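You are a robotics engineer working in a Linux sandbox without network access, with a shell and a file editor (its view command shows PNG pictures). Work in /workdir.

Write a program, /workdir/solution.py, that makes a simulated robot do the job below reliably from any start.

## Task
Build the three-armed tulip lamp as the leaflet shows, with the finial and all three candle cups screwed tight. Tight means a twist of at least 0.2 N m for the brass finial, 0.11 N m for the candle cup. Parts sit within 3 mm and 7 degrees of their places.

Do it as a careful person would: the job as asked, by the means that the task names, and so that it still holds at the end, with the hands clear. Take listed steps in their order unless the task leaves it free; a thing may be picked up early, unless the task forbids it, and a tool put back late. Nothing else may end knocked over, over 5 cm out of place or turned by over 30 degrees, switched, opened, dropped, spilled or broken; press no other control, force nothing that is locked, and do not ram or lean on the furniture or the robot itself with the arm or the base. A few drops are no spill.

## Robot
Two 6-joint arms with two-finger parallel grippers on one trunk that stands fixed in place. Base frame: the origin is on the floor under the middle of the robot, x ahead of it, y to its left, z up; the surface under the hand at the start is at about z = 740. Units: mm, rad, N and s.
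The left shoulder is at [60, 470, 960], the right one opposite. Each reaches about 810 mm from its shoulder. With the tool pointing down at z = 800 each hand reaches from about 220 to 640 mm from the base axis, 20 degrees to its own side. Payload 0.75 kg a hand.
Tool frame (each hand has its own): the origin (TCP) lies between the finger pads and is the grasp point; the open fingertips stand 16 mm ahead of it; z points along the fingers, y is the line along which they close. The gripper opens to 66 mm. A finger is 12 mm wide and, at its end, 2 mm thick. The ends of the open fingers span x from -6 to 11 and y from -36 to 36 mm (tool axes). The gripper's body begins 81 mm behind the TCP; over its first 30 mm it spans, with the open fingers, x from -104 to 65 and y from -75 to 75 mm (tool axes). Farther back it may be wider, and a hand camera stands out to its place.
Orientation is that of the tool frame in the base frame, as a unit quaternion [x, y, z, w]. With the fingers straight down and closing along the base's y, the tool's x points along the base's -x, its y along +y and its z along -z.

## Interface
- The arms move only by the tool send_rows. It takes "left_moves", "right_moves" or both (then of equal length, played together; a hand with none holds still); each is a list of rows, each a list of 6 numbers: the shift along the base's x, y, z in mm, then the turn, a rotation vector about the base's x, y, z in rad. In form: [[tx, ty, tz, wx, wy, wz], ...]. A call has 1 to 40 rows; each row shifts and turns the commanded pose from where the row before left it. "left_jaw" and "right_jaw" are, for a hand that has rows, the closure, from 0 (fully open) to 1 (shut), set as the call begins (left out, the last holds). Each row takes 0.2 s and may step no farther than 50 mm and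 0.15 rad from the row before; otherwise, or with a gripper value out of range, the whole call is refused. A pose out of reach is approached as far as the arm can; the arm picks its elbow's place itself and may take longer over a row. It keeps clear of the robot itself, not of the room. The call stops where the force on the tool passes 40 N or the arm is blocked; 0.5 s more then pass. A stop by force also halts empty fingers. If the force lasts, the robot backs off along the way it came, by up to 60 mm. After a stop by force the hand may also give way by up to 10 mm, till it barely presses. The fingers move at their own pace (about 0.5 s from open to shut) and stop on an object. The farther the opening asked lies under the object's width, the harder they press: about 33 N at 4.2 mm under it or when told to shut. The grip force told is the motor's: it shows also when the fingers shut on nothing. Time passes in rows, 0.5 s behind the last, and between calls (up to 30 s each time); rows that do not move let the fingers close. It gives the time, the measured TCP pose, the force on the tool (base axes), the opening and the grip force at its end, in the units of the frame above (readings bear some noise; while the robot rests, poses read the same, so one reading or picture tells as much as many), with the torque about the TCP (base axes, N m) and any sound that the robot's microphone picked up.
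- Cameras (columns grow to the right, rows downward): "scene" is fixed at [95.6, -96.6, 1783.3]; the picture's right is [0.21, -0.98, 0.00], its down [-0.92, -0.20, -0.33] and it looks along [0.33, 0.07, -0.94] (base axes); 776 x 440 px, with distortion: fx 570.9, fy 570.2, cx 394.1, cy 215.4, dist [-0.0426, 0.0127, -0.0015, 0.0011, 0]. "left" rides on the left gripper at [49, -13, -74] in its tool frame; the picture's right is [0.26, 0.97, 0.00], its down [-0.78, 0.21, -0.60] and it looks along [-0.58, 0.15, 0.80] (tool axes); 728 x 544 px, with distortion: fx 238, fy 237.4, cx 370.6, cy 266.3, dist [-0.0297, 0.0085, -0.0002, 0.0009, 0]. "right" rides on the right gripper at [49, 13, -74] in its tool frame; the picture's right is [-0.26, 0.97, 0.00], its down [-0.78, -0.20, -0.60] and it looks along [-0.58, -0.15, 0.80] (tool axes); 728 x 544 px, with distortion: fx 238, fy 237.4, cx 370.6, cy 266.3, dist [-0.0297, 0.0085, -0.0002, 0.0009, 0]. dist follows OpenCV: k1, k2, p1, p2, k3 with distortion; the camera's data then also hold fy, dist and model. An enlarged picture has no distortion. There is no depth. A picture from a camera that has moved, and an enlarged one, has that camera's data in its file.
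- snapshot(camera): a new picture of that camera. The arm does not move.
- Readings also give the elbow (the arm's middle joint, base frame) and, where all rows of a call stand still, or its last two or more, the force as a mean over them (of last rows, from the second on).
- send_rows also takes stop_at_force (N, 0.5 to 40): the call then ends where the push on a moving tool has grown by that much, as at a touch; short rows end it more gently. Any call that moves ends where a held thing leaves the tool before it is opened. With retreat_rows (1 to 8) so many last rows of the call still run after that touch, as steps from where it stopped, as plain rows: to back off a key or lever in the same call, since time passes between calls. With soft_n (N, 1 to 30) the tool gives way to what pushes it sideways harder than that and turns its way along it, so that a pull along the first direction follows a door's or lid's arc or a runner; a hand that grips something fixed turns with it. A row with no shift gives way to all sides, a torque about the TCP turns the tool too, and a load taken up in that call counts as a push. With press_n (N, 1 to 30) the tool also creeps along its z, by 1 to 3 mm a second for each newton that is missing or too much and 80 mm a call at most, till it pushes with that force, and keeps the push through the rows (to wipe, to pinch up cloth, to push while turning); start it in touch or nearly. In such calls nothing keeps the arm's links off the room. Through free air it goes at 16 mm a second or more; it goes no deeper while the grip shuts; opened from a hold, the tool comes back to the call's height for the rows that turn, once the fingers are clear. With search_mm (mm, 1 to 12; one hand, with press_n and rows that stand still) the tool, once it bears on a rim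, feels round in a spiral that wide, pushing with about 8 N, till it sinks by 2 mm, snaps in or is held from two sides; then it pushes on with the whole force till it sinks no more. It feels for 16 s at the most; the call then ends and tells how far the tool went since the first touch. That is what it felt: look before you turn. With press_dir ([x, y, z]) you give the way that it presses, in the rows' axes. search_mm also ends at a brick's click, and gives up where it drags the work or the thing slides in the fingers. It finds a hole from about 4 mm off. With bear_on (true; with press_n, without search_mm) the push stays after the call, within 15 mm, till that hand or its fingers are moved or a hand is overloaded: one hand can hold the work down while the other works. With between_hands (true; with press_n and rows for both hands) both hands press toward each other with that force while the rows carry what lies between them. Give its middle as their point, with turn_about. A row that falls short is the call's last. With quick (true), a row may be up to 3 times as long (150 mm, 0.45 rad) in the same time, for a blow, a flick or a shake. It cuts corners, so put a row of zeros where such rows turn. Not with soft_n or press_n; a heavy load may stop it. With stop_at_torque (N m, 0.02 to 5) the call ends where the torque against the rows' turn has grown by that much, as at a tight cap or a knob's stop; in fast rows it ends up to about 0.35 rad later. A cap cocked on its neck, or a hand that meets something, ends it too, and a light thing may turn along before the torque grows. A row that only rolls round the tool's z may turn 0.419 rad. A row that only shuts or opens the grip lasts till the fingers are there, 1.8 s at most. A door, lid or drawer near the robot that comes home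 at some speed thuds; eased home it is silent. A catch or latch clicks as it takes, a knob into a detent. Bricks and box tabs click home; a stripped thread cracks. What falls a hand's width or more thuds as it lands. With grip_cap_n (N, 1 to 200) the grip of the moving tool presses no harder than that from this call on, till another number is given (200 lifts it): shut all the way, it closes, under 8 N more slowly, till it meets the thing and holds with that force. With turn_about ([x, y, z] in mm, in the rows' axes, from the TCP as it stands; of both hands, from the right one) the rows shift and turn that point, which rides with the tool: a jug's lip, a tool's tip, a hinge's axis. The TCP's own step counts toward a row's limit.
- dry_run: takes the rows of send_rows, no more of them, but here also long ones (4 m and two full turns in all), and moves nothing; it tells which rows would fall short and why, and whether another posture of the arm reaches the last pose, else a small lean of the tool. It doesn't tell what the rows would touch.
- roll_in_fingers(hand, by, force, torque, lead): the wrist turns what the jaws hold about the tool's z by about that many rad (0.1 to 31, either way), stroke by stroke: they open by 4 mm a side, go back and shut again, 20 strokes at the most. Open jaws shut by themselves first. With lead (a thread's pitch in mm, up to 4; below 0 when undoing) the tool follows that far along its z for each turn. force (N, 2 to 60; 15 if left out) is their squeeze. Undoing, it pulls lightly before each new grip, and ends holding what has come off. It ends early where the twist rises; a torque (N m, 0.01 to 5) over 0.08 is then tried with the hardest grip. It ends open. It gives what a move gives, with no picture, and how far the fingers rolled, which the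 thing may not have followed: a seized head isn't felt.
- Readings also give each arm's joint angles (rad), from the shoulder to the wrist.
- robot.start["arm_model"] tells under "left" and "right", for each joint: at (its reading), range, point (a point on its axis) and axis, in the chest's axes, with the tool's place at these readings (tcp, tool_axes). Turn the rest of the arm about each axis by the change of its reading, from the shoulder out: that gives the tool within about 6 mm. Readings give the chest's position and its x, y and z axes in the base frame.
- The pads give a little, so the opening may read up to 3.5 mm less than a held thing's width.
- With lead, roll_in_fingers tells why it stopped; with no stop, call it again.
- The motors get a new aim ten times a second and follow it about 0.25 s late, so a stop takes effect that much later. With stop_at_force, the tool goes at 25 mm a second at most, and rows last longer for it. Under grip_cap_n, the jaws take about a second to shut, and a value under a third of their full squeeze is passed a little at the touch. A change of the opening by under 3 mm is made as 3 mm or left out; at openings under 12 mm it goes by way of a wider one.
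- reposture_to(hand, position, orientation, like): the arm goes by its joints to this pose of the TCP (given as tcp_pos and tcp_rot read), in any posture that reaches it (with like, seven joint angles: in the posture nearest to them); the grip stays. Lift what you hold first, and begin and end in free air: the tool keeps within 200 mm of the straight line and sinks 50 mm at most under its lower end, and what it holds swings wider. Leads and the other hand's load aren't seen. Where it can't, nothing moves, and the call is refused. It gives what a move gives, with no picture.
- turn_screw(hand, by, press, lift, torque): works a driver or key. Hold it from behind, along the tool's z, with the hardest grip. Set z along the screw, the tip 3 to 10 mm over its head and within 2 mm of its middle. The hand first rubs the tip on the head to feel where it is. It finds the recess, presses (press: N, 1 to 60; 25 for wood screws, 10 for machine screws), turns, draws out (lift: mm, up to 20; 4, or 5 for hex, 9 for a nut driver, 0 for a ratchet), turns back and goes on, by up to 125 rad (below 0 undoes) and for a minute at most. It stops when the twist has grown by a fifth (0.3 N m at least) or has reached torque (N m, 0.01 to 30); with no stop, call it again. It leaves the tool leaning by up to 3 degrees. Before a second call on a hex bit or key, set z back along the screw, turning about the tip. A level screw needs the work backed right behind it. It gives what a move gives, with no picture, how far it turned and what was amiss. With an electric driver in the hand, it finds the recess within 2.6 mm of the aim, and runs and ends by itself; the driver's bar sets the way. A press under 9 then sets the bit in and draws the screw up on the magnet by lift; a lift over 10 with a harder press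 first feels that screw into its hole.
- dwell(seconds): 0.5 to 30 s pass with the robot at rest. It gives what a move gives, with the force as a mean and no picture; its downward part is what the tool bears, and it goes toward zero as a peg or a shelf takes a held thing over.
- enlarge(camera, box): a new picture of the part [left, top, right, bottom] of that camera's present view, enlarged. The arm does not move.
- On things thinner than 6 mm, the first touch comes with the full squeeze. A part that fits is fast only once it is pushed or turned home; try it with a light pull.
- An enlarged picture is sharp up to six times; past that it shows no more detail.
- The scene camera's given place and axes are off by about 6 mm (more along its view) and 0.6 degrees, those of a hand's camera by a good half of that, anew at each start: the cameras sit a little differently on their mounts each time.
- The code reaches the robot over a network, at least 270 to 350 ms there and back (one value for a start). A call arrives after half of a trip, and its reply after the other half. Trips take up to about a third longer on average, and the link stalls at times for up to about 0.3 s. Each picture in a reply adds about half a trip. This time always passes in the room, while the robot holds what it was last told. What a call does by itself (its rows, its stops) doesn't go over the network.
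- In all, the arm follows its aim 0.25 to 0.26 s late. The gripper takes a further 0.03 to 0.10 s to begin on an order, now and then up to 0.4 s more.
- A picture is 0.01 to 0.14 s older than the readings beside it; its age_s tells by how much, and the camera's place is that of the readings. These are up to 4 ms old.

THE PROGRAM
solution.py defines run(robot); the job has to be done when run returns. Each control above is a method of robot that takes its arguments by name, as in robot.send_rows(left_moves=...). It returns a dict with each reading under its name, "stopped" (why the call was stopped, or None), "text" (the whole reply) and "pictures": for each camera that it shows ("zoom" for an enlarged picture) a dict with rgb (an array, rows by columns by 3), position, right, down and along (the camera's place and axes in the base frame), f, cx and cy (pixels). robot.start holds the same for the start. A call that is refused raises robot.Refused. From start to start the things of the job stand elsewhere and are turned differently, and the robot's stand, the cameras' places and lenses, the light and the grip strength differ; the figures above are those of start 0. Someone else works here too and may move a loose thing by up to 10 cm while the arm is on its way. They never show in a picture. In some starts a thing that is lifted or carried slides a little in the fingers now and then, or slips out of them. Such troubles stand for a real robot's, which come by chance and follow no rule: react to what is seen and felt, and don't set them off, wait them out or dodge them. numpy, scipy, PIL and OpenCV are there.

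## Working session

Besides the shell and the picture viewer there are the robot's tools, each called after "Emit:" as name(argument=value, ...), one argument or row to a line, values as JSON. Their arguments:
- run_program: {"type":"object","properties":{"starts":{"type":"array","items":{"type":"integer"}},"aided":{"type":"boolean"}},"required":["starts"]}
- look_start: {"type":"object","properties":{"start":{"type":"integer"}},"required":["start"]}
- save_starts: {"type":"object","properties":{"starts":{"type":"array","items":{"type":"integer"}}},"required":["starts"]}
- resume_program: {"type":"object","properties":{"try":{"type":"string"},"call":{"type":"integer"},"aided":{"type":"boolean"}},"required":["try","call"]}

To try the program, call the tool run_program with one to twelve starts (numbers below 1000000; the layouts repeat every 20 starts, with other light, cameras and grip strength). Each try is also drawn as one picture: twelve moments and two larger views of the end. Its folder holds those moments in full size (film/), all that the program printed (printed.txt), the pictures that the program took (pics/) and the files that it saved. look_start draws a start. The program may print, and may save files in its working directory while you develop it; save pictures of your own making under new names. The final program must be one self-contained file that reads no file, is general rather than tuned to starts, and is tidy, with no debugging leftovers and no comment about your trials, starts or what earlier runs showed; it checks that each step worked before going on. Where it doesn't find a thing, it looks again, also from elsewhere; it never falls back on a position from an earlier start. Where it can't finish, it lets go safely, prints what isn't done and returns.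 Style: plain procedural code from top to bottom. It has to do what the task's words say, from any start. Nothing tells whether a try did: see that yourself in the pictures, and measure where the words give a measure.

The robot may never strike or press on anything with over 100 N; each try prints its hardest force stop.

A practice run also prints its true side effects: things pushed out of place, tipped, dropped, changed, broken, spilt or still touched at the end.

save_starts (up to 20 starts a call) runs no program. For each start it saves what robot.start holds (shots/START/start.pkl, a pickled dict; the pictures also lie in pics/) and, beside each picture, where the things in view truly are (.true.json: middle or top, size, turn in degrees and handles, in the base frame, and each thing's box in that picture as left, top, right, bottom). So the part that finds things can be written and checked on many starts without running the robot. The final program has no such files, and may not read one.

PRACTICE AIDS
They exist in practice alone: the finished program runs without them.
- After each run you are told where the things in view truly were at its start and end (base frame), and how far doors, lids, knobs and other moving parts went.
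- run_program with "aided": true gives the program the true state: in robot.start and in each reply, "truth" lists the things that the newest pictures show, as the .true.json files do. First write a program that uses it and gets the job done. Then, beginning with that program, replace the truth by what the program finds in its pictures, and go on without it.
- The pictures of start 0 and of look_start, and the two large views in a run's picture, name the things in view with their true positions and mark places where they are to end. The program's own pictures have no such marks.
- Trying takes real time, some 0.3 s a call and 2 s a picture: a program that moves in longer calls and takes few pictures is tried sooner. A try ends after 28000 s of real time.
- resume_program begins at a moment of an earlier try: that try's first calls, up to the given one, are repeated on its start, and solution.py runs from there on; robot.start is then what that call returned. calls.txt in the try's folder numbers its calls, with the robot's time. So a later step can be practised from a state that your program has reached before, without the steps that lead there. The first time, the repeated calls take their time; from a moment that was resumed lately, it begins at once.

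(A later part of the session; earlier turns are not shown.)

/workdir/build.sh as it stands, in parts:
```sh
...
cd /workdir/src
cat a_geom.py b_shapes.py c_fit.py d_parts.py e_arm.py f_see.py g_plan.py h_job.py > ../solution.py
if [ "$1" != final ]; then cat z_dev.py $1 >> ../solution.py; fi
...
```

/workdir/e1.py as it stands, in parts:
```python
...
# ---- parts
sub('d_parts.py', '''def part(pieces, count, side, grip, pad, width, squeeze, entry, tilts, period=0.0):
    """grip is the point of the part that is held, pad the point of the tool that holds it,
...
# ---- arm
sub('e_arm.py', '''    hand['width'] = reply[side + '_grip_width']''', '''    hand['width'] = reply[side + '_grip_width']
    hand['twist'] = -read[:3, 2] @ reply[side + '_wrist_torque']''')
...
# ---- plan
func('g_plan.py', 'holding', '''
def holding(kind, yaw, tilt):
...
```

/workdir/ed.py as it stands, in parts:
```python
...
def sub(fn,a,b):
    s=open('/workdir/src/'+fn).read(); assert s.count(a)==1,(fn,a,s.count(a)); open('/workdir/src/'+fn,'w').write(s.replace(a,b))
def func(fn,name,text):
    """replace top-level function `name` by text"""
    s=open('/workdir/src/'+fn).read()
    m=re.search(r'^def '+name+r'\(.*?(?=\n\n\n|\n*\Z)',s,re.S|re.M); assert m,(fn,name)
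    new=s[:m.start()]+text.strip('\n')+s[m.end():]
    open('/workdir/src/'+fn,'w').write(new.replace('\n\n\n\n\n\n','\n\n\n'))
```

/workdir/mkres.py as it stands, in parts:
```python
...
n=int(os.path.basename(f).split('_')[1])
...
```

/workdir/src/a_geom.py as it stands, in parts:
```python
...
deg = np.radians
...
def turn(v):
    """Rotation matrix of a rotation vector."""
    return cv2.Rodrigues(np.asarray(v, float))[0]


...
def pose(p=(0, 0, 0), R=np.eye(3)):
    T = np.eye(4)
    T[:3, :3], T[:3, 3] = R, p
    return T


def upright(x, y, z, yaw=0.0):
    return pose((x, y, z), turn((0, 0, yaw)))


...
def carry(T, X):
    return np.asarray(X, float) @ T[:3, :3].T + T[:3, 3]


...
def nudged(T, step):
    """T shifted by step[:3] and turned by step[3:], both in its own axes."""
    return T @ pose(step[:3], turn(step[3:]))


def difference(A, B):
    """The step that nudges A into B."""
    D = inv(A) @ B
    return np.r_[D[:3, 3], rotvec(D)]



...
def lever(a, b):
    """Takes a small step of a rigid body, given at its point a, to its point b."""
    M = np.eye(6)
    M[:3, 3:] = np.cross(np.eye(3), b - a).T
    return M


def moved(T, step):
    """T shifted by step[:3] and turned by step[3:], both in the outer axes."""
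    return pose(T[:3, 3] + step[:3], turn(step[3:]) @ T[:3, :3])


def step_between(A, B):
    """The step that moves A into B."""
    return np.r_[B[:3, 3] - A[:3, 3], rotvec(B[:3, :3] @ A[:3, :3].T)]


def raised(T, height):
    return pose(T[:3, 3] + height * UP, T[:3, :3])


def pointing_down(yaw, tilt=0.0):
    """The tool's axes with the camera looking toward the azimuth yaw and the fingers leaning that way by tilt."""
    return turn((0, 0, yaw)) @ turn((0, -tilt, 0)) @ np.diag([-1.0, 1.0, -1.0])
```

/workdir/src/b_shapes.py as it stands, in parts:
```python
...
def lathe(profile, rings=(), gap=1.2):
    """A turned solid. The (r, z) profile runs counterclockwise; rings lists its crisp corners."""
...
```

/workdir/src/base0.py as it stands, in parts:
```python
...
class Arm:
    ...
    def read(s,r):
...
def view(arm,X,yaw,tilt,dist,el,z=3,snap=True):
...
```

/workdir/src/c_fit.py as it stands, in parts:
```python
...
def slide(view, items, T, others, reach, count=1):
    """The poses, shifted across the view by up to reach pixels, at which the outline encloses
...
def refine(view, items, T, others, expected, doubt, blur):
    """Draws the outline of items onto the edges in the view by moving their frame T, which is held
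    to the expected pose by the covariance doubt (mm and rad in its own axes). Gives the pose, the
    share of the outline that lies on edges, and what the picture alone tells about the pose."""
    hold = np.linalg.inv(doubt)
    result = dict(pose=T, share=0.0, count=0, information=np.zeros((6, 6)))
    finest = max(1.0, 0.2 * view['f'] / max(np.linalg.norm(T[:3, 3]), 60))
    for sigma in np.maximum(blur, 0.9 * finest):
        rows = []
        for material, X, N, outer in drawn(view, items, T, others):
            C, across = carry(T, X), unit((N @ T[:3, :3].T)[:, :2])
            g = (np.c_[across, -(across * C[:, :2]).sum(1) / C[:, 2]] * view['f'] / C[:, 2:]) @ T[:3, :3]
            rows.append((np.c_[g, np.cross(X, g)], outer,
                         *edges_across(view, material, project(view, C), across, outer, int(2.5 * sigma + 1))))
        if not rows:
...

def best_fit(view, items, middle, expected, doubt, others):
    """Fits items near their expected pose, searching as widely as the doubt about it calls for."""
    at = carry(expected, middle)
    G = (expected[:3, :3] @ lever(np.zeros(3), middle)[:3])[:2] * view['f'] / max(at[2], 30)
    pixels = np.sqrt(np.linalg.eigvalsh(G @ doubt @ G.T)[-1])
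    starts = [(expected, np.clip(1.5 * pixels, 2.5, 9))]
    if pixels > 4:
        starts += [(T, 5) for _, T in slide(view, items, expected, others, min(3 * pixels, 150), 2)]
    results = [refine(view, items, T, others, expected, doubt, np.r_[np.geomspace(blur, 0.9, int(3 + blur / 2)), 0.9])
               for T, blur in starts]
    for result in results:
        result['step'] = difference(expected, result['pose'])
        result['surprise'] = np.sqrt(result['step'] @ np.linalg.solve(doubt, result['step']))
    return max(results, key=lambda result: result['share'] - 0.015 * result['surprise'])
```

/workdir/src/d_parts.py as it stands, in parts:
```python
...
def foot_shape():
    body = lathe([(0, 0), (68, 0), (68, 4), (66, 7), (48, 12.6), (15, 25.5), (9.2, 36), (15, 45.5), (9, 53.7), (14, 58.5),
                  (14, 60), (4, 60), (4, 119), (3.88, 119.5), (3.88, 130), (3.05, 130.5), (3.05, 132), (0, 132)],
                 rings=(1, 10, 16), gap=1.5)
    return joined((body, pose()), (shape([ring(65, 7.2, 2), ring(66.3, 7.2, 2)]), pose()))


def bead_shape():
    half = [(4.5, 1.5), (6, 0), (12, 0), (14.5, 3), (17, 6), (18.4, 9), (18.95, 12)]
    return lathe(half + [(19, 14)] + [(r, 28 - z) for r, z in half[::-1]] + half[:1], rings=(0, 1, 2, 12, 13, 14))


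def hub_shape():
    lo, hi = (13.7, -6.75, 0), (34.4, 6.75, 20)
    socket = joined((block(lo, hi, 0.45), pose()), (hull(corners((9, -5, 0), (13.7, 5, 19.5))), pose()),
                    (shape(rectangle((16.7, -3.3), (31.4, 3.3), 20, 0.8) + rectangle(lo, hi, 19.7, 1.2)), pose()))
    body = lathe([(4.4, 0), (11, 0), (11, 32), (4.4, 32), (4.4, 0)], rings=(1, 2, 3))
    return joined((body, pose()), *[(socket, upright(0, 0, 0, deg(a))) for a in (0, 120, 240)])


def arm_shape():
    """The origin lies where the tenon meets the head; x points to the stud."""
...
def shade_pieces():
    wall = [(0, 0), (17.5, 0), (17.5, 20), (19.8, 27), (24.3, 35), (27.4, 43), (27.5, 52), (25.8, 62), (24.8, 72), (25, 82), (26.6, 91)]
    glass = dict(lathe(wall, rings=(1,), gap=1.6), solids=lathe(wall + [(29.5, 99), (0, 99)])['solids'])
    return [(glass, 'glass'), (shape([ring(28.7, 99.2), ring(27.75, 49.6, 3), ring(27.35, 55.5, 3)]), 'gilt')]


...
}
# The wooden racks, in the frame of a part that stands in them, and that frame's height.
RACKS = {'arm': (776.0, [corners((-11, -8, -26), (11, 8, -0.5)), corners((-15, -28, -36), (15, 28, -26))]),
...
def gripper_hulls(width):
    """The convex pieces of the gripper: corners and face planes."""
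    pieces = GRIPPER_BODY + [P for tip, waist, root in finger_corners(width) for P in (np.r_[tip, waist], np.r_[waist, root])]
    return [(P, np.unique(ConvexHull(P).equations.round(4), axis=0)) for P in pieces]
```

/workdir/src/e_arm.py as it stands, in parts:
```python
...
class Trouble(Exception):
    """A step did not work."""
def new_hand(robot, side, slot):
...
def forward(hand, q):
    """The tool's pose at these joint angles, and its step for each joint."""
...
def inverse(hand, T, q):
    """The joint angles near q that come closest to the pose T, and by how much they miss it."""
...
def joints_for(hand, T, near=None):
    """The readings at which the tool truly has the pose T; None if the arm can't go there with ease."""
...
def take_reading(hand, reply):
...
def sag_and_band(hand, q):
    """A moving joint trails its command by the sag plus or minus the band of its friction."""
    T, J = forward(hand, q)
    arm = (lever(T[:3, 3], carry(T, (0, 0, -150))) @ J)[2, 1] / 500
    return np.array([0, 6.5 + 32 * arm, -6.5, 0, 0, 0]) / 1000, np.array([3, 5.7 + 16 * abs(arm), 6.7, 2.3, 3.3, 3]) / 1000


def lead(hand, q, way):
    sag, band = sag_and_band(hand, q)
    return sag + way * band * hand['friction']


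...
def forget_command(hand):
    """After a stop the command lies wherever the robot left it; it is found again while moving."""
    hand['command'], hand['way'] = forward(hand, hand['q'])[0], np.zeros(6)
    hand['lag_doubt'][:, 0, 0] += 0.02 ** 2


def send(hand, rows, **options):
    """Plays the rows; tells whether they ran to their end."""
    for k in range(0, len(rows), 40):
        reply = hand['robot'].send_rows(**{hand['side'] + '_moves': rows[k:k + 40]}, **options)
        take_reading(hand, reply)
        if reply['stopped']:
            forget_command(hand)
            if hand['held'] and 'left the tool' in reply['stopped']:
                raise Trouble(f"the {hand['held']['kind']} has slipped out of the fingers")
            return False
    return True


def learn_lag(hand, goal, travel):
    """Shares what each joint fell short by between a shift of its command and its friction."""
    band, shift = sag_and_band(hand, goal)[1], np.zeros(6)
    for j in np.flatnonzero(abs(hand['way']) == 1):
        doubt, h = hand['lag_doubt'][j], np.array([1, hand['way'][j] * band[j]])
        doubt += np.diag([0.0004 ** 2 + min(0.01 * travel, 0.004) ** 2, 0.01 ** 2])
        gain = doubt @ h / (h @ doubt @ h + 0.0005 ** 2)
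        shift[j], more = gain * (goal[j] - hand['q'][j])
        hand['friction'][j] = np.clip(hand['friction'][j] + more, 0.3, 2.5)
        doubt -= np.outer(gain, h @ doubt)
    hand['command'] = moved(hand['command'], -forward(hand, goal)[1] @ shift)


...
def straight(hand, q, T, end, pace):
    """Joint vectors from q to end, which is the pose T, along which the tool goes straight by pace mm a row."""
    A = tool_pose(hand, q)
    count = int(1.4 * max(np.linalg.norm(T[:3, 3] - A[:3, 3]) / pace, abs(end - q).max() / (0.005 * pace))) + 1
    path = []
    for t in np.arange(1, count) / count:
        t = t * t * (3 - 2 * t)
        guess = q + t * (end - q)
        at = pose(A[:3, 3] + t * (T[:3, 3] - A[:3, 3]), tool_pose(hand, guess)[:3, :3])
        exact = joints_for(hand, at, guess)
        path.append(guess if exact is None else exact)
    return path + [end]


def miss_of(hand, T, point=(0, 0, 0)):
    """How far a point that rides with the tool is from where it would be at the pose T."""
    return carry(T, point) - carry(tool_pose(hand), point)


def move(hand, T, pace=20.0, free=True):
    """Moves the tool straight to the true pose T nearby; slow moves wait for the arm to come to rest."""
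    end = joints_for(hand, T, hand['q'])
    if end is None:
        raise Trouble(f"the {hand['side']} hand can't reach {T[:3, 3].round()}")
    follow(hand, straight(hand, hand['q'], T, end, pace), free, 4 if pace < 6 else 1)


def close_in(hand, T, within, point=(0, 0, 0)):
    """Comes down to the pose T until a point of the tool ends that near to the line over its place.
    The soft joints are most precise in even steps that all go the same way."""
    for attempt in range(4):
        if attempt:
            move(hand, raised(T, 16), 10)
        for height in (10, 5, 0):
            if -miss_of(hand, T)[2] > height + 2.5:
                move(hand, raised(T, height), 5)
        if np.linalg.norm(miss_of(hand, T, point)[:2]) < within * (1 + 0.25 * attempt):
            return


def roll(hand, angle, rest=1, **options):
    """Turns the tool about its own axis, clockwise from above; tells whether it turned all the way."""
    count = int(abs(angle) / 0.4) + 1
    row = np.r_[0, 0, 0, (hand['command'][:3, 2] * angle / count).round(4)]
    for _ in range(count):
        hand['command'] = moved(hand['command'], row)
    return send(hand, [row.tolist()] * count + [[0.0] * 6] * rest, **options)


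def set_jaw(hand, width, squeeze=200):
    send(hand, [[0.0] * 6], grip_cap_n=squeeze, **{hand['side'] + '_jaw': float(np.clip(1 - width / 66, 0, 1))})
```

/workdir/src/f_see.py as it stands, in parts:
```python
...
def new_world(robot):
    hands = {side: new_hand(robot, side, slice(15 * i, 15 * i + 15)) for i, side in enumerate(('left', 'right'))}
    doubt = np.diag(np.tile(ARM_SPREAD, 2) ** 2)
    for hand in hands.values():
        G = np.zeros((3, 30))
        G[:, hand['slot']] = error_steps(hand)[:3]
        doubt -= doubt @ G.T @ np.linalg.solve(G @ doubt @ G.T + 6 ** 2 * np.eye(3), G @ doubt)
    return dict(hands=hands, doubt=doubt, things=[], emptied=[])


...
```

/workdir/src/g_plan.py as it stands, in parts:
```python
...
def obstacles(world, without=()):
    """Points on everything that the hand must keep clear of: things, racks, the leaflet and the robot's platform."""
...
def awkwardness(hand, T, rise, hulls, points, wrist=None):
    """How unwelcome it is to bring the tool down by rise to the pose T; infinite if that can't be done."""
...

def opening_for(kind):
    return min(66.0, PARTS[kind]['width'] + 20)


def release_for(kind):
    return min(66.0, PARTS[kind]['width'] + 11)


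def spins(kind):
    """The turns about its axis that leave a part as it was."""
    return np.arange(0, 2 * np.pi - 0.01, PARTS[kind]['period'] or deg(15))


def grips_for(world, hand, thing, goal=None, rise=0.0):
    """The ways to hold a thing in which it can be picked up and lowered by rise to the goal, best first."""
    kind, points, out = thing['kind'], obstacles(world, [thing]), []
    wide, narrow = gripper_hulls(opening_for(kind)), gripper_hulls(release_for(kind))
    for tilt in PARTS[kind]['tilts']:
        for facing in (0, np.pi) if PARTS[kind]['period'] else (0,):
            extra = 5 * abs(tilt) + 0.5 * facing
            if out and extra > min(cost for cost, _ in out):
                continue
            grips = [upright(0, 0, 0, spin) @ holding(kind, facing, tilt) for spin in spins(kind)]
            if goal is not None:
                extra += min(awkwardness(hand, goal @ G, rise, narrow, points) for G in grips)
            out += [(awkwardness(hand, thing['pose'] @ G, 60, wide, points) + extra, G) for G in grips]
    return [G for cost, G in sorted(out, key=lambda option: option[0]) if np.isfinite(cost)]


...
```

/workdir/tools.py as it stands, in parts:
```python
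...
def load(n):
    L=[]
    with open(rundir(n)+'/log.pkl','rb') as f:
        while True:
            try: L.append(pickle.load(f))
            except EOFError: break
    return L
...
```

View /workdir/start0/pics/000_scene.png

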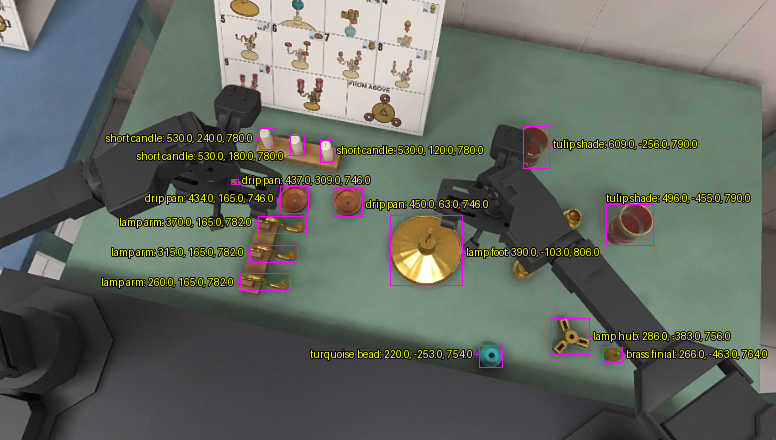

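```bash
cd /workdir && ls && ls runs 2>/dev/null | head -80; cat mkres.py ed.py sf.py tq.py; python3 - <<'E'
import json,glob
for s in range(20):
    seen={}
    for f in glob.glob(f'shots/{s}/pics/*.true.json')+glob.glob(f'shots/{s}/*.true.json'):
        d=json.load(open(f))
        d=d if isinstance(d,list) else d.get('things',d)
        for t in d:
            seen[(t['name'],tuple(round(x) for x in t['centre'][:2]))]=1
    print(s,' '.join(f"{n.split()[-1]}({x},{y})" for n,(x,y) in sorted(seen)))
E
```

```text
build.sh
dev.py
e1.py
ed.py
lag.py
mkres.py
models.py
pics
rp.py
runs
s2.py
sf.py
shots
show_layouts.py
solution.py
src
start0
t1.py
t10.py
t11.py
t12.py
t2.py
t3.py
t4.py
t5.py
t6.py
t7.py
t8.py
t9.py
tools.py
tq.py
v
002_start1
003_start5
004_start0
005_start0
006_start1
006_start22
007_start17
008_start17
009_start0
009_start20
010_start0
011_start0
011_start3
012_start0
013_start0
013_start3
014_start0
014_start3
015_start0
016_start0
017_start0
018_start0
018_start3
018_start6
018_start9
019_start9
# usage: mkres.py RUN START TAG [extra.py]  -> builds solution.py with the state embedded; prints the call number
import sys,glob,pickle,base64,os
from tools import rundir
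d=rundir((int(sys.argv[1]),int(sys.argv[2])))
f=sorted(glob.glob(d+'/state_*%s*.pkl'%sys.argv[3]))[-1]
n=int(os.path.basename(f).split('_')[1])
open('src/resume_state.py','w').write('\n_RESUME = %r\n'%base64.b64encode(pickle.dumps((n,pickle.load(open(f,'rb'))))).decode()+(open('src/'+sys.argv[4]).read() if len(sys.argv)>4 else ''))
os.system('./build.sh resume_state.py')
print(f,n); os.system('grep -n "" %s/calls.txt | sed -n "%d,%dp" | cut -c1-120'%(d,n-1,n+2))
import re
def sub(fn,a,b):
    s=open('/workdir/src/'+fn).read(); assert s.count(a)==1,(fn,a,s.count(a)); open('/workdir/src/'+fn,'w').write(s.replace(a,b))
def func(fn,name,text):
    """replace top-level function `name` by text"""
    s=open('/workdir/src/'+fn).read()
    m=re.search(r'^def '+name+r'\(.*?(?=\n\n\n|\n*\Z)',s,re.S|re.M); assert m,(fn,name)
    new=s[:m.start()]+text.strip('\n')+s[m.end():]
    open('/workdir/src/'+fn,'w').write(new.replace('\n\n\n\n\n\n','\n\n\n'))
# usage: sf.py RUN START no no ...   -> v/a.png
import sys,glob,cv2
from tools import sheet,rundir
d=rundir((int(sys.argv[1]),int(sys.argv[2]))) if sys.argv[2]!='-' else rundir(int(sys.argv[1]))
nos=[]
for a in sys.argv[3:]:
    if '-' in a: x,y=a.split('-');nos+=list(range(int(x),int(y)+1))
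    else: nos.append(int(a))
fs=[glob.glob(d+'/fits/%04d_*'%n) for n in nos]
sheet([cv2.imread(f[0]) for f in fs if f],'v/a.png',4 if len(nos)<=8 else 5,1 if len(nos)<=8 else 0.85)
import sys
from tools import *
run,st,a,b=map(int,sys.argv[1:5]); names=sys.argv[5:] or ['foot','finial']
side='right'
for n,name,kw,r in load((run,st)):
    if a<=n<=b and name=='send_rows':
        side='right' if 'right_moves' in kw else 'left'
        R=Rot.from_quat(r[side+'_tcp_rot']).as_matrix(); rows=np.array(kw[side+'_moves']).sum(0)
        t=[(x['name'].split()[-1],[int(v) for v in x['centre']],int(x['yaw']),x['tilt']) for x in r.get('truth',[]) if any(k in x['name'] for k in names) and np.linalg.norm(np.subtract(x['centre'],r[side+'_tcp_pos']))<150]
        print(n,'roll %.3f dz %.1f q6 %.3f tq %.2f w %.1f F %.0f'%(rows[3:]@R[:,2],rows[2],r[side+'_joint angles'][6],-np.array(r[side+'_wrist_torque'])@R[:,2],r[side+'_grip_width'],r[side+'_grip_force']),r[side+'_tcp_pos'],*t)
0 finial(266,-463) pan(434,165) pan(437,309) pan(450,63) arm(260,165) arm(315,165) arm(370,165) foot(390,-103) hub(286,-383) candle(530,120) candle(530,180) candle(530,240) shade(484,-261) shade(496,-455) shade(609,-256) bead(220,-253)
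1 finial(306,-558) pan(433,253) pan(469,116) pan(550,7) arm(260,115) arm(315,115) arm(370,115) foot(412,-101) hub(266,-444) candle(530,70) candle(530,130) candle(530,190) shade(395,-268) shade(475,-534) shade(639,-406) bead(232,-290)
2 finial(284,-497) pan(361,293) pan(364,25) pan(439,166) arm(260,165) arm(315,165) arm(370,165) foot(405,-134) hub(309,-391) candle(530,120) candle(530,180) candle(530,240) shade(463,-369) shade(552,-152) shade(584,-309) bead(230,-205)
3 finial(211,-473) pan(356,311) pan(413,111) pan(414,196) arm(210,165) arm(265,165) arm(320,165) foot(381,-58) hub(260,-403) candle(480,120) candle(480,180) candle(480,240) shade(441,-461) shade(524,-257) shade(557,-366) bead(233,-209)
4 finial(260,-513) pan(329,63) pan(344,304) pan(448,87) arm(260,165) arm(315,165) arm(370,165) foot(393,-78) hub(288,-400) candle(530,120) candle(530,180) candle(530,240) shade(493,-323) shade(538,-231) shade(627,-404) bead(235,-187)
5 finial(361,-584) pan(465,16) pan(467,140) pan(473,259) arm(260,115) arm(315,115) arm(370,115) foot(450,-154) hub(285,-448) candle(530,70) candle(530,130) candle(530,190) shade(468,-378) shade(544,-287) shade(595,-418) bead(239,-290)
6 finial(260,-569) pan(325,175) pan(366,-47) pan(392,77) arm(210,65) arm(265,65) arm(320,65) foot(405,-175) hub(265,-487) candle(480,20) candle(480,80) candle(480,140) shade(432,-442) shade(519,-369) shade(577,-550) bead(272,-323)
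7 finial(337,-476) pan(348,242) pan(432,47) pan(452,126) arm(260,115) arm(315,115) arm(370,115) foot(397,-104) hub(260,-422) candle(530,70) candle(530,130) candle(530,190) shade(486,-402) shade(490,-296) shade(612,-487) bead(270,-321)
8 finial(324,-541) pan(400,203) pan(410,299) pan(532,-15) arm(210,165) arm(265,165) arm(320,165) foot(396,-92) hub(251,-384) candle(480,120) candle(480,180) candle(480,240) shade(459,-480) shade(511,-377) shade(561,-222) bead(228,-167)
9 finial(281,-461) pan(269,45) pan(292,314) pan(420,163) arm(210,165) arm(265,165) arm(320,165) foot(417,-79) hub(227,-383) candle(480,120) candle(480,180) candle(480,240) shade(414,-496) shade(423,-320) shade(526,-273) bead(261,-274)
10 finial(292,-547) pan(350,217) pan(452,-5) pan(468,86) arm(260,115) arm(315,115) arm(370,115) foot(382,-139) hub(251,-440) candle(530,70) candle(530,130) candle(530,190) shade(528,-500) shade(545,-278) shade(606,-416) bead(316,-281)
11 finial(304,-518) pan(363,293) pan(402,113) pan(448,27) arm(210,165) arm(265,165) arm(320,165) foot(373,-105) hub(236,-377) candle(480,120) candle(480,180) candle(480,240) shade(453,-323) shade(502,-212) shade(508,-422) bead(213,-245)
12 finial(242,-488) pan(305,37) pan(333,279) pan(413,154) arm(210,165) arm(265,165) arm(320,165) foot(368,-105) hub(258,-397) candle(480,120) candle(480,180) candle(480,240) shade(484,-513) shade(498,-381) shade(561,-254) bead(256,-315)
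13 finial(224,-412) pan(438,111) pan(441,221) pan(467,37) arm(260,115) arm(315,115) arm(370,115) foot(413,-98) hub(292,-422) candle(530,70) candle(530,130) candle(530,190) shade(458,-242) shade(597,-501) shade(610,-326) bead(339,-270)
14 finial(262,-521) pan(405,266) pan(459,41) pan(470,141) arm(260,115) arm(315,115) arm(370,115) foot(442,-123) hub(295,-430) candle(530,70) candle(530,130) candle(530,190) shade(530,-501) shade(534,-404) shade(541,-295) bead(311,-342)
15 finial(280,-464) pan(424,107) pan(435,183) pan(488,302) arm(260,165) arm(315,165) arm(370,165) foot(432,-69) hub(235,-387) candle(530,120) candle(530,180) candle(530,240) shade(479,-310) shade(536,-452) shade(626,-245) bead(334,-276)
16 finial(302,-486) pan(383,316) pan(449,80) pan(458,189) arm(260,165) arm(315,165) arm(370,165) foot(434,-94) hub(240,-394) candle(530,120) candle(530,180) candle(530,240) shade(499,-481) shade(537,-277) shade(621,-374) bead(329,-321)
17 finial(228,-395) pan(468,101) pan(469,183) pan(492,317) arm(260,165) arm(315,165) arm(370,165) foot(429,-45) hub(331,-361) candle(530,120) candle(530,180) candle(530,240) shade(493,-345) shade(525,-215) shade(583,-354) bead(403,-214)
18 finial(217,-373) pan(427,272) pan(434,70) pan(462,188) arm(260,165) arm(315,165) arm(370,165) foot(438,-73) hub(316,-390) candle(530,120) candle(530,180) candle(530,240) shade(506,-253) shade(548,-485) shade(566,-355) bead(232,-253)
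19 finial(342,-432) pan(443,13) pan(447,262) pan(471,142) arm(260,115) arm(315,115) arm(370,115) foot(394,-140) hub(232,-415) candle(530,70) candle(530,130) candle(530,190) shade(475,-405) shade(557,-547) shade(594,-235) bead(324,-330)
```

```bash
cd /workdir && grep -h REPLY runs/018_start*/dev.txt runs/019_start9/dev.txt | cut -c1-330 | sed 's/^\[[0-9]* [0-9]*s\]//' | awk '{k=substr($0,1,60)} !(k in s){s[k]=1;print}' | head -20; cat src/x3.py; cat tools.py | head -50; grep -h "cup loose" runs/018_start*/dev.txt | sort -u | cut -c1-70 | head -30
```

```text
 REPLY send_rows stopped in row 3 (right hand): the torque grew by the amount asked; the commanded pose is now the measured one {'stopped in row 3 (right hand)': 'the torque grew by the amount asked; the commanded pose is now the measured one'}
 REPLY send_rows None {'right hand out of reach, approached as far as the arm can': "row 2 (row 2: the arm would meet the robot's body; short by 8.0 mm and 0.017 rad)"}
 REPLY send_rows stopped in row 4 (right hand): the torque grew by the amount asked; the commanded pose is now the measured one {'stopped in row 4 (right hand)': 'the torque grew by the amount asked; the commanded pose is now the measured one'}
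 REPLY send_rows None {'left hand out of reach, approached as far as the arm can': "row 3 (row 3: the arm would meet the robot's body; short by 5.0 mm and 0.0 rad)"}
 REPLY send_rows stopped in row 3 (left hand): the held thing left the tool; the commanded pose is now the measured one {'stopped in row 3 (left hand)': 'the held thing left the tool; the commanded pose is now the measured one'}
def _ok(hand, T):
    step = step_between(hand['command'], raised(T, 120))
    rows = [step.round(4).tolist(), [0, 0, -120.0, 0, 0, 0]]
    r = hand['robot']._r.dry_run(**{hand['side'] + '_moves': rows})
    if 'shown' not in _D: _D['shown'] = 1; _p(r)
    return r['text']
def _resumed(world):
    import re
    for side, y, z in (('right', -473, 772), ('right', -300, 765), ('left', 186, 795), ('left', 60, 795), ('left', 60, 752)):
        hand = world['hands'][side]
        travel(world, hand, pose((300, y, 950), pointing_down(0)))
        for x in (190, 200, 210, 220, 235):
            for lean in (0, 10, 20):
                out = []
                for yaw in (0, 45, 90, -45, -90):
                    R = turn((0, deg(lean), 0)) @ pointing_down(deg(yaw))
                    t = _ok(hand, pose((x, y, z), R))
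                    m = re.findall(r'row 2[^;]*?short by ([\d.]+) mm', t) or re.findall(r'short by ([\d.]+) mm', t)
                    out.append((('B' if 'body' in t else 'R') + m[-1]) if m else '-')
                    if m and _D.setdefault('eg', 0) < 2: _D['eg'] += 1; _p(t)
                _p('DRY', side, y, z, 'x', x, 'lean', lean, out)
        park(world, hand)
import pickle,glob,numpy as np,cv2,json,os
from scipy.spatial.transform import Rotation as Rot
np.set_printoptions(suppress=True,linewidth=220,precision=3)
def rundir(n):
    return glob.glob('/workdir/runs/%03d_*'%n)[0]
def load(n):
    L=[]
    with open(rundir(n)+'/log.pkl','rb') as f:
        while True:
            try: L.append(pickle.load(f))
            except EOFError: break
    return L
def fk(m,q):
    R=np.eye(3);p=np.zeros(3)
    for i in range(7):
        a=np.array(m['axis'][i]);
        if not a.any(): continue
        a=a/np.linalg.norm(a)
        Ri=Rot.from_rotvec(a*(q[i]-m['at'][i])).as_matrix(); c=np.array(m['point'][i])
        p=p+R@(c-Ri@c); R=R@Ri
    return R@np.array(m['tcp'])+p+[0,0,960], R@np.array(m['tool_axes']).T
J6=[0,1,3,4,5,6]
class Kin:
    def __init__(s,m):
        s.at=np.array(m['at'])[J6]; s.pt=np.array(m['point'])[J6]+[0,0,960]; a=np.array(m['axis'])[J6]; s.ax=a/np.linalg.norm(a,axis=1)[:,None]
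        s.tcp=np.array(m['tcp'])+[0,0,960]; s.R0=Rot.from_matrix(np.array(m['tool_axes']).T).as_matrix()
    def fk(s,q):
        R=np.eye(3);p=np.zeros(3);A=[];C=[]
        for i in range(6):
            A.append(R@s.ax[i]);C.append(R@s.pt[i]+p)
            Ri=cv2.Rodrigues(s.ax[i]*(q[i]-s.at[i]))[0]
            p=p+R@(s.pt[i]-Ri@s.pt[i]);R=R@Ri
        P=R@s.tcp+p;A=np.array(A);C=np.array(C)
        return P,R@s.R0,np.vstack([np.cross(A,P-C).T,A.T])
    def ik(s,P,R,q):
        q=np.array(q,float)
        for it in range(30):
            p,r,J=s.fk(q)
            e=np.r_[P-p,Rot.from_matrix(R@r.T).as_rotvec()]
            dq=np.linalg.solve(J,e); q+=dq*min(1,0.3/max(1e-9,abs(dq).max()))
            if abs(dq).max()<1e-7: break
        return q
def plot(series,fn,w=1300,h=150):
    """series: list of panels; each panel a list of (x,y) or y arrays"""
    cols=[(200,0,0),(0,0,220),(0,150,0),(0,140,200),(160,0,160),(90,90,90)]
    out=[]
    for pn in series:
        im=np.full((h,w,3),255,np.uint8)
        pn=[(np.arange(len(s)),np.asarray(s,float)) if not isinstance(s,tuple) else (np.asarray(s[0],float),np.asarray(s[1],float)) for s in pn]
        xs=np.concatenate([s[0] for s in pn]);ys=np.concatenate([s[1] for s in pn])
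[194 384s] cup loose (269.9 -296.3 759.0) z 740.0 yaw -0 lean 0.0
[194 384s] cup loose (333.5 -515.8 759.0) z 740.0 yaw -0 lean 0.0
[194 384s] cup loose (339.0 -337.0 759.0) z 740.0 yaw 0 lean 0.0
[379 777s] cup loose (335.7 -384.8 759.0) z 740.0 yaw 0 lean 0.0
[379 777s] cup loose (366.2 -207.6 759.0) z 740.0 yaw 0 lean 0.0
[379 777s] cup loose (399.8 -401.3 759.0) z 740.0 yaw -0 lean 0.0
[396 831s] cup loose (365.0 -483.0 759.0) z 740.0 yaw -0 lean 0.0
[396 831s] cup loose (391.8 -292.9 759.0) z 740.0 yaw -0 lean 0.0
[396 831s] cup loose (508.1 -367.2 759.0) z 740.0 yaw 0 lean 0.0
[447 886s] cup loose (233.9 -392.8 759.0) z 740.0 yaw -0 lean 0.0
[447 886s] cup loose (379.2 -360.5 759.0) z 740.0 yaw -0 lean 0.0
[447 886s] cup loose (425.4 -554.8 759.0) z 740.0 yaw -0 lean 0.0
[53 117s] cup loose (333.9 -384.2 759.0) z 740.0 yaw 0 lean 0.0
[53 117s] cup loose (365.8 -207.4 759.0) z 740.0 yaw 0 lean 0.0
[53 117s] cup loose (397.8 -401.2 759.0) z 740.0 yaw -0 lean 0.0
[59 112s] cup loose (234.1 -394.1 759.0) z 740.0 yaw 0 lean 0.0
[59 112s] cup loose (379.4 -362.2 759.0) z 740.0 yaw -0 lean 0.0
[59 112s] cup loose (425.4 -556.6 759.0) z 740.0 yaw -0 lean 0.0
[65 148s] cup loose (363.7 -484.8 759.0) z 740.0 yaw -0 lean 0.0
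[65 148s] cup loose (390.9 -295.0 759.0) z 740.0 yaw 0 lean 0.0
[65 148s] cup loose (507.1 -369.6 759.0) z 740.0 yaw 0 lean 0.0
[78 149s] cup loose (269.5 -296.6 759.0) z 740.0 yaw -0 lean 0.0
[78 149s] cup loose (332.6 -516.2 759.0) z 740.0 yaw -0 lean 0.0
[78 149s] cup loose (338.5 -337.6 759.0) z 740.0 yaw 0 lean 0.0
```

```bash
cd /workdir && cat > reg.py <<'E'
import sys,pickle,numpy as np
from tools import *
exec(''.join(open('src/'+f+'.py').read() for f in 'a_geom b_shapes c_fit d_parts e_arm'.split()))
for st in (0,3,6,9):
  start=pickle.load(open(f'shots/{st}/start.pkl','rb'))
  class R: pass
  R.start=start
  for side in ('left','right'):
    h=new_hand(R,side,None); cmd=h['command']; rows=[]
    for n,name,kw,r in load((18,st)):
        if name!='send_rows' or side+'_moves' not in kw: continue
        if r['stopped'] or any('out of reach' in k for k in r): break
        for row in kw[side+'_moves']: cmd=moved(cmd,np.array(row))
        take_reading(h,r); qc=inverse(h,cmd,h['q'])[0]
        T,J=forward(h,h['q']); w=np.r_[np.array(r[side+'_ft_force'])/1000,r[side+'_wrist_torque']]
        rows.append(np.r_[qc-h['q']-sag_and_band(h,h['q'])[0],J.T@w])
    A=np.array(rows)
    if len(A)<15: continue
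    out=[]
    for j in range(6):
        X=np.c_[A[:,6+j],np.ones(len(A))]; c=np.linalg.lstsq(X,A[:,j],rcond=None)[0]
        out.append('kp%5.0f b%5.1f s%4.1f/%4.1f'%(-1/c[0],c[1]*1e3,np.std(A[:,j]-X@c)*1e3,np.std(A[:,j])*1e3))
    print(st,side[0],len(A),' | '.join(out))
E
python3 reg.py
```

```text
0 l 87 kp  418 b -0.2 s 5.1/ 5.4 | kp  255 b 24.9 s16.6/20.8 | kp  507 b -6.6 s 8.9/11.4 | kp  420 b  1.1 s11.3/11.4 | kp-1094 b -0.7 s11.1/11.3 | kp   12 b  4.2 s10.2/10.8
0 r 169 kp  149 b  2.2 s 6.6/ 7.3 | kp  210 b 14.8 s18.1/21.5 | kp  868 b 19.1 s21.3/21.5 | kp  -80 b -3.7 s16.2/16.3 | kp  490 b-28.3 s25.4/25.6 | kp   15 b  4.6 s16.1/16.3
3 r 91 kp-1484 b  8.3 s 6.2/ 6.2 | kp  172 b 27.4 s14.4/20.7 | kp  419 b -4.9 s16.0/17.1 | kp   35 b-18.7 s11.9/12.5 | kp 1385 b-10.5 s25.7/25.7 | kp   92 b 17.9 s17.2/17.3
6 l 123 kp  968 b  6.5 s 7.0/ 7.1 | kp  512 b -9.2 s30.4/31.1 | kp 1127 b 65.1 s37.7/37.9 | kp  -83 b-11.2 s17.4/17.5 | kp-1074 b-62.2 s26.9/27.1 | kp   74 b -0.3 s16.2/16.2
6 r 170 kp  302 b -1.0 s 5.3/ 5.5 | kp  252 b 19.0 s15.7/18.2 | kp  290 b  6.2 s17.5/19.2 | kp   96 b  1.6 s12.9/13.0 | kp -966 b-18.2 s22.0/22.0 | kp   28 b -1.5 s12.9/13.1
9 l 64 kp  206 b  6.3 s 5.9/ 6.1 | kp  250 b 19.9 s17.3/20.7 | kp  716 b  6.4 s12.5/13.4 | kp  -37 b-17.9 s17.0/17.5 | kp-26393 b-13.7 s13.2/13.2 | kp  232 b 18.4 s16.9/16.9
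9 r 183 kp 4275 b  3.3 s 6.6/ 6.6 | kp  226 b 19.3 s15.2/19.1 | kp  602 b  8.3 s16.5/17.2 | kp  130 b -5.0 s17.5/17.6 | kp 2165 b-21.8 s17.5/17.5 | kp   33 b  2.9 s13.6/13.7
```

```bash
cd /workdir && cat > reg.py <<'E'
import sys,pickle,numpy as np
from tools import *
exec(''.join(open('src/'+f+'.py').read() for f in 'a_geom b_shapes c_fit d_parts e_arm'.split()))
for st in (0,3,6,9):
  start=pickle.load(open(f'shots/{st}/start.pkl','rb'))
  class R: pass
  R.start=start
  for side in ('left','right'):
    h=new_hand(R,side,None); rows=[]; prev=None
    for n,name,kw,r in load((18,st)):
        if name!='send_rows' or side+'_moves' not in kw: continue
        take_reading(h,r)
        T,J=forward(h,h['q']); w=np.r_[np.array(r[side+'_ft_force'])/1000,r[side+'_wrist_torque']]
        tau=J.T@w; tot=np.array(kw[side+'_moves']).sum(0)
        if prev is not None and not r['stopped'] and np.linalg.norm(tot[:3])<40 and np.linalg.norm(tot[3:])<0.1:
            dq=np.linalg.solve(J,tot)-(h['q']-prev[0])
            rows.append(np.r_[dq,tau-prev[1]])
        prev=(h['q'].copy(),tau)
    A=np.array(rows)
    if len(A)<15: continue
    out=[]
    for j in range(6):
        X=A[:,6+j:7+j]; c=np.linalg.lstsq(X,A[:,j],rcond=None)[0]
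        out.append('kp%5.0f s%4.1f/%4.1f'%(-1/c[0],np.std(A[:,j]-X@c)*1e3,np.std(A[:,j])*1e3))
    print(st,side[0],len(A),' | '.join(out))
E
python3 reg.py
```

```text
0 l 66 kp  523 s 2.7/ 3.4 | kp  376 s25.9/26.1 | kp  824 s 7.6/ 9.8 | kp  624 s 4.1/ 4.1 | kp-1585 s 6.1/ 6.5 | kp  207 s 4.4/ 4.4
0 r 160 kp  436 s 2.0/ 2.3 | kp  249 s14.2/17.7 | kp 1322 s 4.3/ 5.0 | kp  745 s 2.9/ 2.9 | kp 3805 s 4.7/ 4.8 | kp   22 s 4.5/ 5.2
3 r 77 kp  675 s 2.4/ 2.5 | kp  265 s30.1/31.2 | kp  698 s10.2/11.2 | kp  810 s 3.5/ 3.5 | kp -892 s35.9/36.0 | kp   29 s 5.7/ 6.0
6 l 101 kp 1372 s 2.1/ 2.5 | kp -577 s37.1/37.9 | kp  340 s32.1/38.0 | kp  563 s 2.6/ 2.7 | kp -573 s17.8/20.6 | kp   22 s 5.3/ 6.0
6 r 171 kp  520 s 2.4/ 2.5 | kp  241 s10.2/14.5 | kp 1073 s 3.8/ 4.6 | kp  435 s 3.9/ 3.9 | kp 3900 s 4.7/ 4.7 | kp   20 s 5.9/ 7.0
9 l 55 kp  749 s 2.2/ 2.3 | kp  455 s19.2/20.3 | kp  702 s10.0/11.7 | kp  227 s 3.1/ 3.2 | kp-2066 s15.3/15.3 | kp  156 s 4.2/ 4.2
9 r 162 kp 3749 s 2.1/ 2.1 | kp  259 s13.2/16.8 | kp 1208 s 5.3/ 6.1 | kp  862 s 3.1/ 3.1 | kp 1622 s 5.3/ 5.5 | kp   28 s 5.2/ 5.7
```

```bash
cd /workdir && cp -r src src_v1 && python3 - <<'E'
from ed import *
# ---- fitting
sub('c_fit.py',"""    finest = max(1.0, 0.2 * view['f'] / max(np.linalg.norm(T[:3, 3]), 60))""",
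"""    finest = max(1.0, items[0][0].get('rough', 0.2) * view['f'] / max(np.linalg.norm(T[:3, 3]), 60))""")
func('c_fit.py','best_fit','''
def best_fit(view, items, middle, expected, doubt, others):
    """Fits items near their expected pose, searching as widely as the doubt about it calls for."""
    at = carry(expected, middle)
    G = (expected[:3, :3] @ lever(np.zeros(3), middle)[:3])[:2] * view['f'] / max(at[2], 30)
    pixels = np.sqrt(np.linalg.eigvalsh(G @ doubt @ G.T)[-1])
    spread, axes = np.linalg.eigh(doubt[3:, 3:])
    turned = doubt[:, 3:] @ axes[:, -1] / np.sqrt(spread[-1])
    results = []
    for amount in (0, -1.2, 1.2, -2.4, 2.4) if spread[-1] > 0.09 ** 2 else (0,):
        guess = nudged(expected, amount * turned)
        starts = [] if amount else [(guess, np.clip(1.5 * pixels, 2.5, 9))]
        if pixels > 4:
            starts += [(T, 5) for _, T in slide(view, items, guess, others, min(3 * pixels, 150), 1 if amount else 2)]
        for T, blur in starts:
            result = refine(view, items, T, others, expected, doubt, np.r_[np.geomspace(blur, 0.9, int(3 + blur / 2)), 0.9])
            result['step'] = difference(expected, result['pose'])
            result['surprise'] = np.sqrt(result['step'] @ np.linalg.solve(doubt, result['step']))
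            results.append(result)
        if not 0.12 < max(result['share'] for result in results) < 0.65:
            break
    return max(results, key=lambda result: result['share'] - 0.015 * result['surprise'])
''')
# ---- parts
func('d_parts.py','part','''
def part(pieces, count, side, grips, pad, width, squeeze, entry, push=5.0, period=0.0, thread=0.0, tight=0.0):
    """grips are the points of the part that can be held, each with the sideways leans that it allows, and pad is
    the point of the tool that holds it. entry is the height over its seat at which the part first meets the lamp,
    thread that at which its thread catches, push how far the soft arm may be led past it to press it in, tight the
    twist that it needs, and period the angle after which it looks the same (0 for a round part)."""
    cloud = np.vstack([np.vstack([s['pairs'][:, :3], s['edges'][:, :3]]) for s, _ in pieces])
    cloud = cloud[np.isfinite(cloud).all(1)]
    cloud = cloud[np.unique(np.rint(cloud / 4), axis=0, return_index=True)[1]]
    middle = (cloud.min(0) + cloud.max(0)) / 2 * ((1, 0, 1) if period > np.pi else (0, 0, 1))
    return dict(items=[(s, material, pose()) for s, material in pieces], material=pieces[0][1], cloud=cloud, middle=middle,
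                radius=np.linalg.norm((cloud - middle)[:, :2], axis=1).max(), count=count, side=side,
                grips=[(np.array(point, float), deg(cant)) for *point, cant in grips], pad=np.array(pad, float), width=width,
                squeeze=squeeze, entry=entry, push=push, period=period, thread=thread, tight=tight)
''')
s=open('src/d_parts.py').read()
a=s.index("LEANS = "); b=s.index("# The wooden racks")
s=s[:a]+'''FINIAL = dict(lathe([(0, 0), (9, 0), (9, 13), (6, 17), (11.9, 22.3), (11.9, 33.5), (2.05, 48), (0, 48)], rings=(1, 2, 6)), rough=0.4)
PAN = lathe([(3.4, 0), (16, 0), (27, 4), (27, 12), (24, 12), (24, 5.6), (13, 3), (3.4, 3), (3.4, 0)], rings=(1, 2, 3, 4, 5, 7))
CUP = lathe([(0, 0), (11, 0), (8.5, 9), (19, 13), (19, 16), (14, 16), (14, 36), (13, 38), (11.9, 38), (10.7, 37), (10.7, 16), (0, 16)],
            rings=(1, 3, 4, 5, 7, 8))
CANDLE = lathe([(0, 0), (8.5, 0), (10, 2), (10, 67.8), (8, 70), (0, 70)], rings=(3, 4))
ARM_GRIPS = [(3, 0, 7, 0)] + [(13, 0, 25, cant) for cant in (0, 10, -10, 20, -20)]
PARTS = {
    'foot': part([(foot_shape(), 'brass')], 1, 'right', [(0, 0, 74, 0)], (3, 0, 8), 8, 200, 0),
    'bead': part([(bead_shape(), 'turquoise')], 1, 'right', [(0, 0, 14, 0)], (3, 0, 8), 38, 25, 72),
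    'hub': part([(hub_shape(), 'brass')], 1, 'right', [(26, 0, 12, 0)], (3.5, 0, 7), 13.5, 200, 44, 10, deg(120)),
    'finial': part([(FINIAL, 'brass')], 1, 'right', [(0, 0, 28, 0)], (0, 0, 7), 24, 25, 12, thread=7, tight=0.2),
    'arm': part([(arm_shape(), 'brass')], 3, 'left', ARM_GRIPS, (3.5, 0, 11.5), 10.5, 200, 19, 18, deg(360)),
    'pan': part([(PAN, 'copper')], 3, 'left', [(0, 0, 8.5, 0)], (3.5, 0, 11), 54, 20, 12),
    'cup': part([(CUP, 'brass')], 3, 'right', [(0, 0, 28, 0)], (0, 0, 7), 28, 25, 9, thread=5, tight=0.11),
    'candle': part([(CANDLE, 'wax')], 3, 'left', [(0, 0, 50, 0)], (3, 0, 5), 20, 15, 22, 8),
    'shade': part(shade_pieces(), 3, 'right', [(0, 0, 99, 0)], (3, 0, 0), 59, 15, 77),
}
'''+s[b:]
open('src/d_parts.py','w').write(s)
# ---- arm
sub('e_arm.py',"""        if reply['stopped']:
            forget_command(hand)
            if hand['held'] and 'left the tool' in reply['stopped']:""","""        if reply['stopped'] or any('out of reach' in key for key in reply):
            forget_command(hand)
            if hand['held'] and 'left the tool' in (reply['stopped'] or ''):""")
sub('e_arm.py',"""        gain = doubt @ h / (h @ doubt @ h + 0.0005 ** 2)
        shift[j], more = gain * (goal[j] - hand['q'][j])
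""","""        short, expected = goal[j] - hand['q'][j], h @ doubt @ h + 0.0005 ** 2
        gain = doubt @ h / max(expected, abs(short) * np.sqrt(expected) / 3)
        shift[j], more = gain * short
""")
sub('e_arm.py',"""    count = int(1.4 * max(np.linalg.norm(T[:3, 3] - A[:3, 3]) / pace, abs(end - q).max() / (0.005 * pace))) + 1
""","""    count = int(max(1.4 * np.linalg.norm(T[:3, 3] - A[:3, 3]) / pace, 280 * abs(end - q).max() / pace, 18 * abs(end - q)[:3].max() ** 0.5)) + 1
""")
func('e_arm.py','close_in','''
def close_in(hand, T, within, point=(0, 0, 0)):
    """Comes down to the pose T until a point of the tool ends that near to the line over its place.
    The soft joints are most precise in even steps that all go the same way."""
    for attempt in range(5):
        if attempt:
            move(hand, raised(T, 17), 8)
        for height in (16, 10, 5, 0):
            if -miss_of(hand, T)[2] > height + 2.5:
                move(hand, raised(T, height), 5)
        if np.linalg.norm(miss_of(hand, T, point)[:2]) < within * (1 + 0.25 * attempt):
            return
    if np.linalg.norm(miss_of(hand, T, point)) > 4:
        raise Trouble(f"the {hand['side']} hand does not get to {T[:3, 3].round()}")


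def permitted(hand, T):
    """Whether the robot lets the tool come down to the pose T, which may be too near to its own body."""
    low = joints_for(hand, T)
    high = None if low is None else joints_for(hand, raised(T, 60), low)
    if high is None:
        return False
    path = [hand['command']] + [forward(hand, q)[0] for q in (*np.linspace(hand['q'], high, 4)[1:], low + lead(hand, low, 0))]
    reply = hand['robot'].dry_run(**{hand['side'] + '_moves': [step_between(A, B).tolist() for A, B in zip(path, path[1:])]})
    return not any('fall short' in key and '4' in value.split('(')[0] for key, value in reply.items())
''')
# ---- seeing
sub('f_see.py',"return dict(hands=hands, doubt=doubt, things=[], emptied=[])","return dict(hands=hands, doubt=doubt, things=[], emptied=[], site=None)")
# ---- planning
func('g_plan.py','holding','''
def holding(kind, point, yaw, tilt=0.0, cant=0.0):
    """The tool's pose in the frame of a part that it holds by that point."""
    R = pointing_down(yaw, tilt) @ turn((cant, 0, 0))
    return pose(point - R @ PARTS[kind]['pad'], R)
''')
func('g_plan.py','opening_for','''
def opening_for(kind):
    return min(66.0, PARTS[kind]['width'] + 12)
''')
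s=open('src/g_plan.py').read()
import re
s=re.sub(r'def release_for\(kind\):\n.*?\n\n\n','',s,flags=re.S,count=1).replace('release_for','opening_for')
open('src/g_plan.py','w').write(s)
func('g_plan.py','grips_for','''
def choose_grip(world, hand, thing, goal=None, rise=0.0):
    """The best way to hold a thing so that it can be picked up, and lowered by rise to the goal."""
    kind, part = thing['kind'], PARTS[thing['kind']]
    points, hulls = obstacles(world, [thing]), gripper_hulls(opening_for(kind))
    ways = [((15 if part['thread'] else 5) * abs(tilt) + 10 * abs(cant) + 3 * (k > 0) + 0.5 * facing, (point, facing, tilt, cant))
            for k, (point, cant) in enumerate(part['grips']) for tilt in deg([0, 10, -10, 20, -20, 30, 40])
            for facing in ((0, np.pi) if part['period'] else (0,))]
    best = (np.inf, None)
    for extra, way in sorted(ways, key=lambda way: way[0]):
        if extra + 1.5 > best[0]:
            break
        grips = [upright(0, 0, 0, spin) @ holding(kind, *way) for spin in spins(kind)]
        if goal is not None:
            extra += min(awkwardness(hand, goal @ G, rise, hulls, points) for G in grips)
        if extra < best[0]:
            options = [(extra + awkwardness(hand, thing['pose'] @ G, 60, hulls, points), G) for G in grips]
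            for cost, G in sorted(options, key=lambda option: option[0])[:6]:
                if cost < best[0] and permitted(hand, pose((-3, 0, 0)) @ thing['pose'] @ G):
                    best = cost, G
    if best[1] is None:
        raise Trouble(f'there is no way to take the {kind}')
    return best[1]
''')
E
grep -n "fall short" runs/019_start9/dev.txt | head -3 | cut -c1-700
```

```text
2:[54 124s] {'stopped': None, 'text': "right hand would fall short: row 2 (row 2: the arm would meet the robot's body; short by 79.0 mm and 0.0 rad; no clear posture reaches the last pose from here; it does with the tool turned by [0.0, 0.524, 0.0] rad about the base axes)", 'right hand would fall short': "row 2 (row 2: the arm would meet the robot's body; short by 79.0 mm and 0.0 rad; no clear posture reaches the last pose from here; it does with the tool turned by [0.0, 0.524, 0.0] rad about the base axes)", 'pictures': {}}
3:[54 124s] right hand would fall short: row 2 (row 2: the arm would meet the robot's body; short by 79.0 mm and 0.0 rad; no clear posture reaches the last pose from here; it does with the tool turned by [0.0, 0.524, 0.0] rad about the base axes)
4:[54 124s] right hand would fall short: row 1, 2 (row 1: the arm would meet the robot's body; short by 7.0 mm and 0.035 rad; no clear posture reaches the last pose from here)
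```

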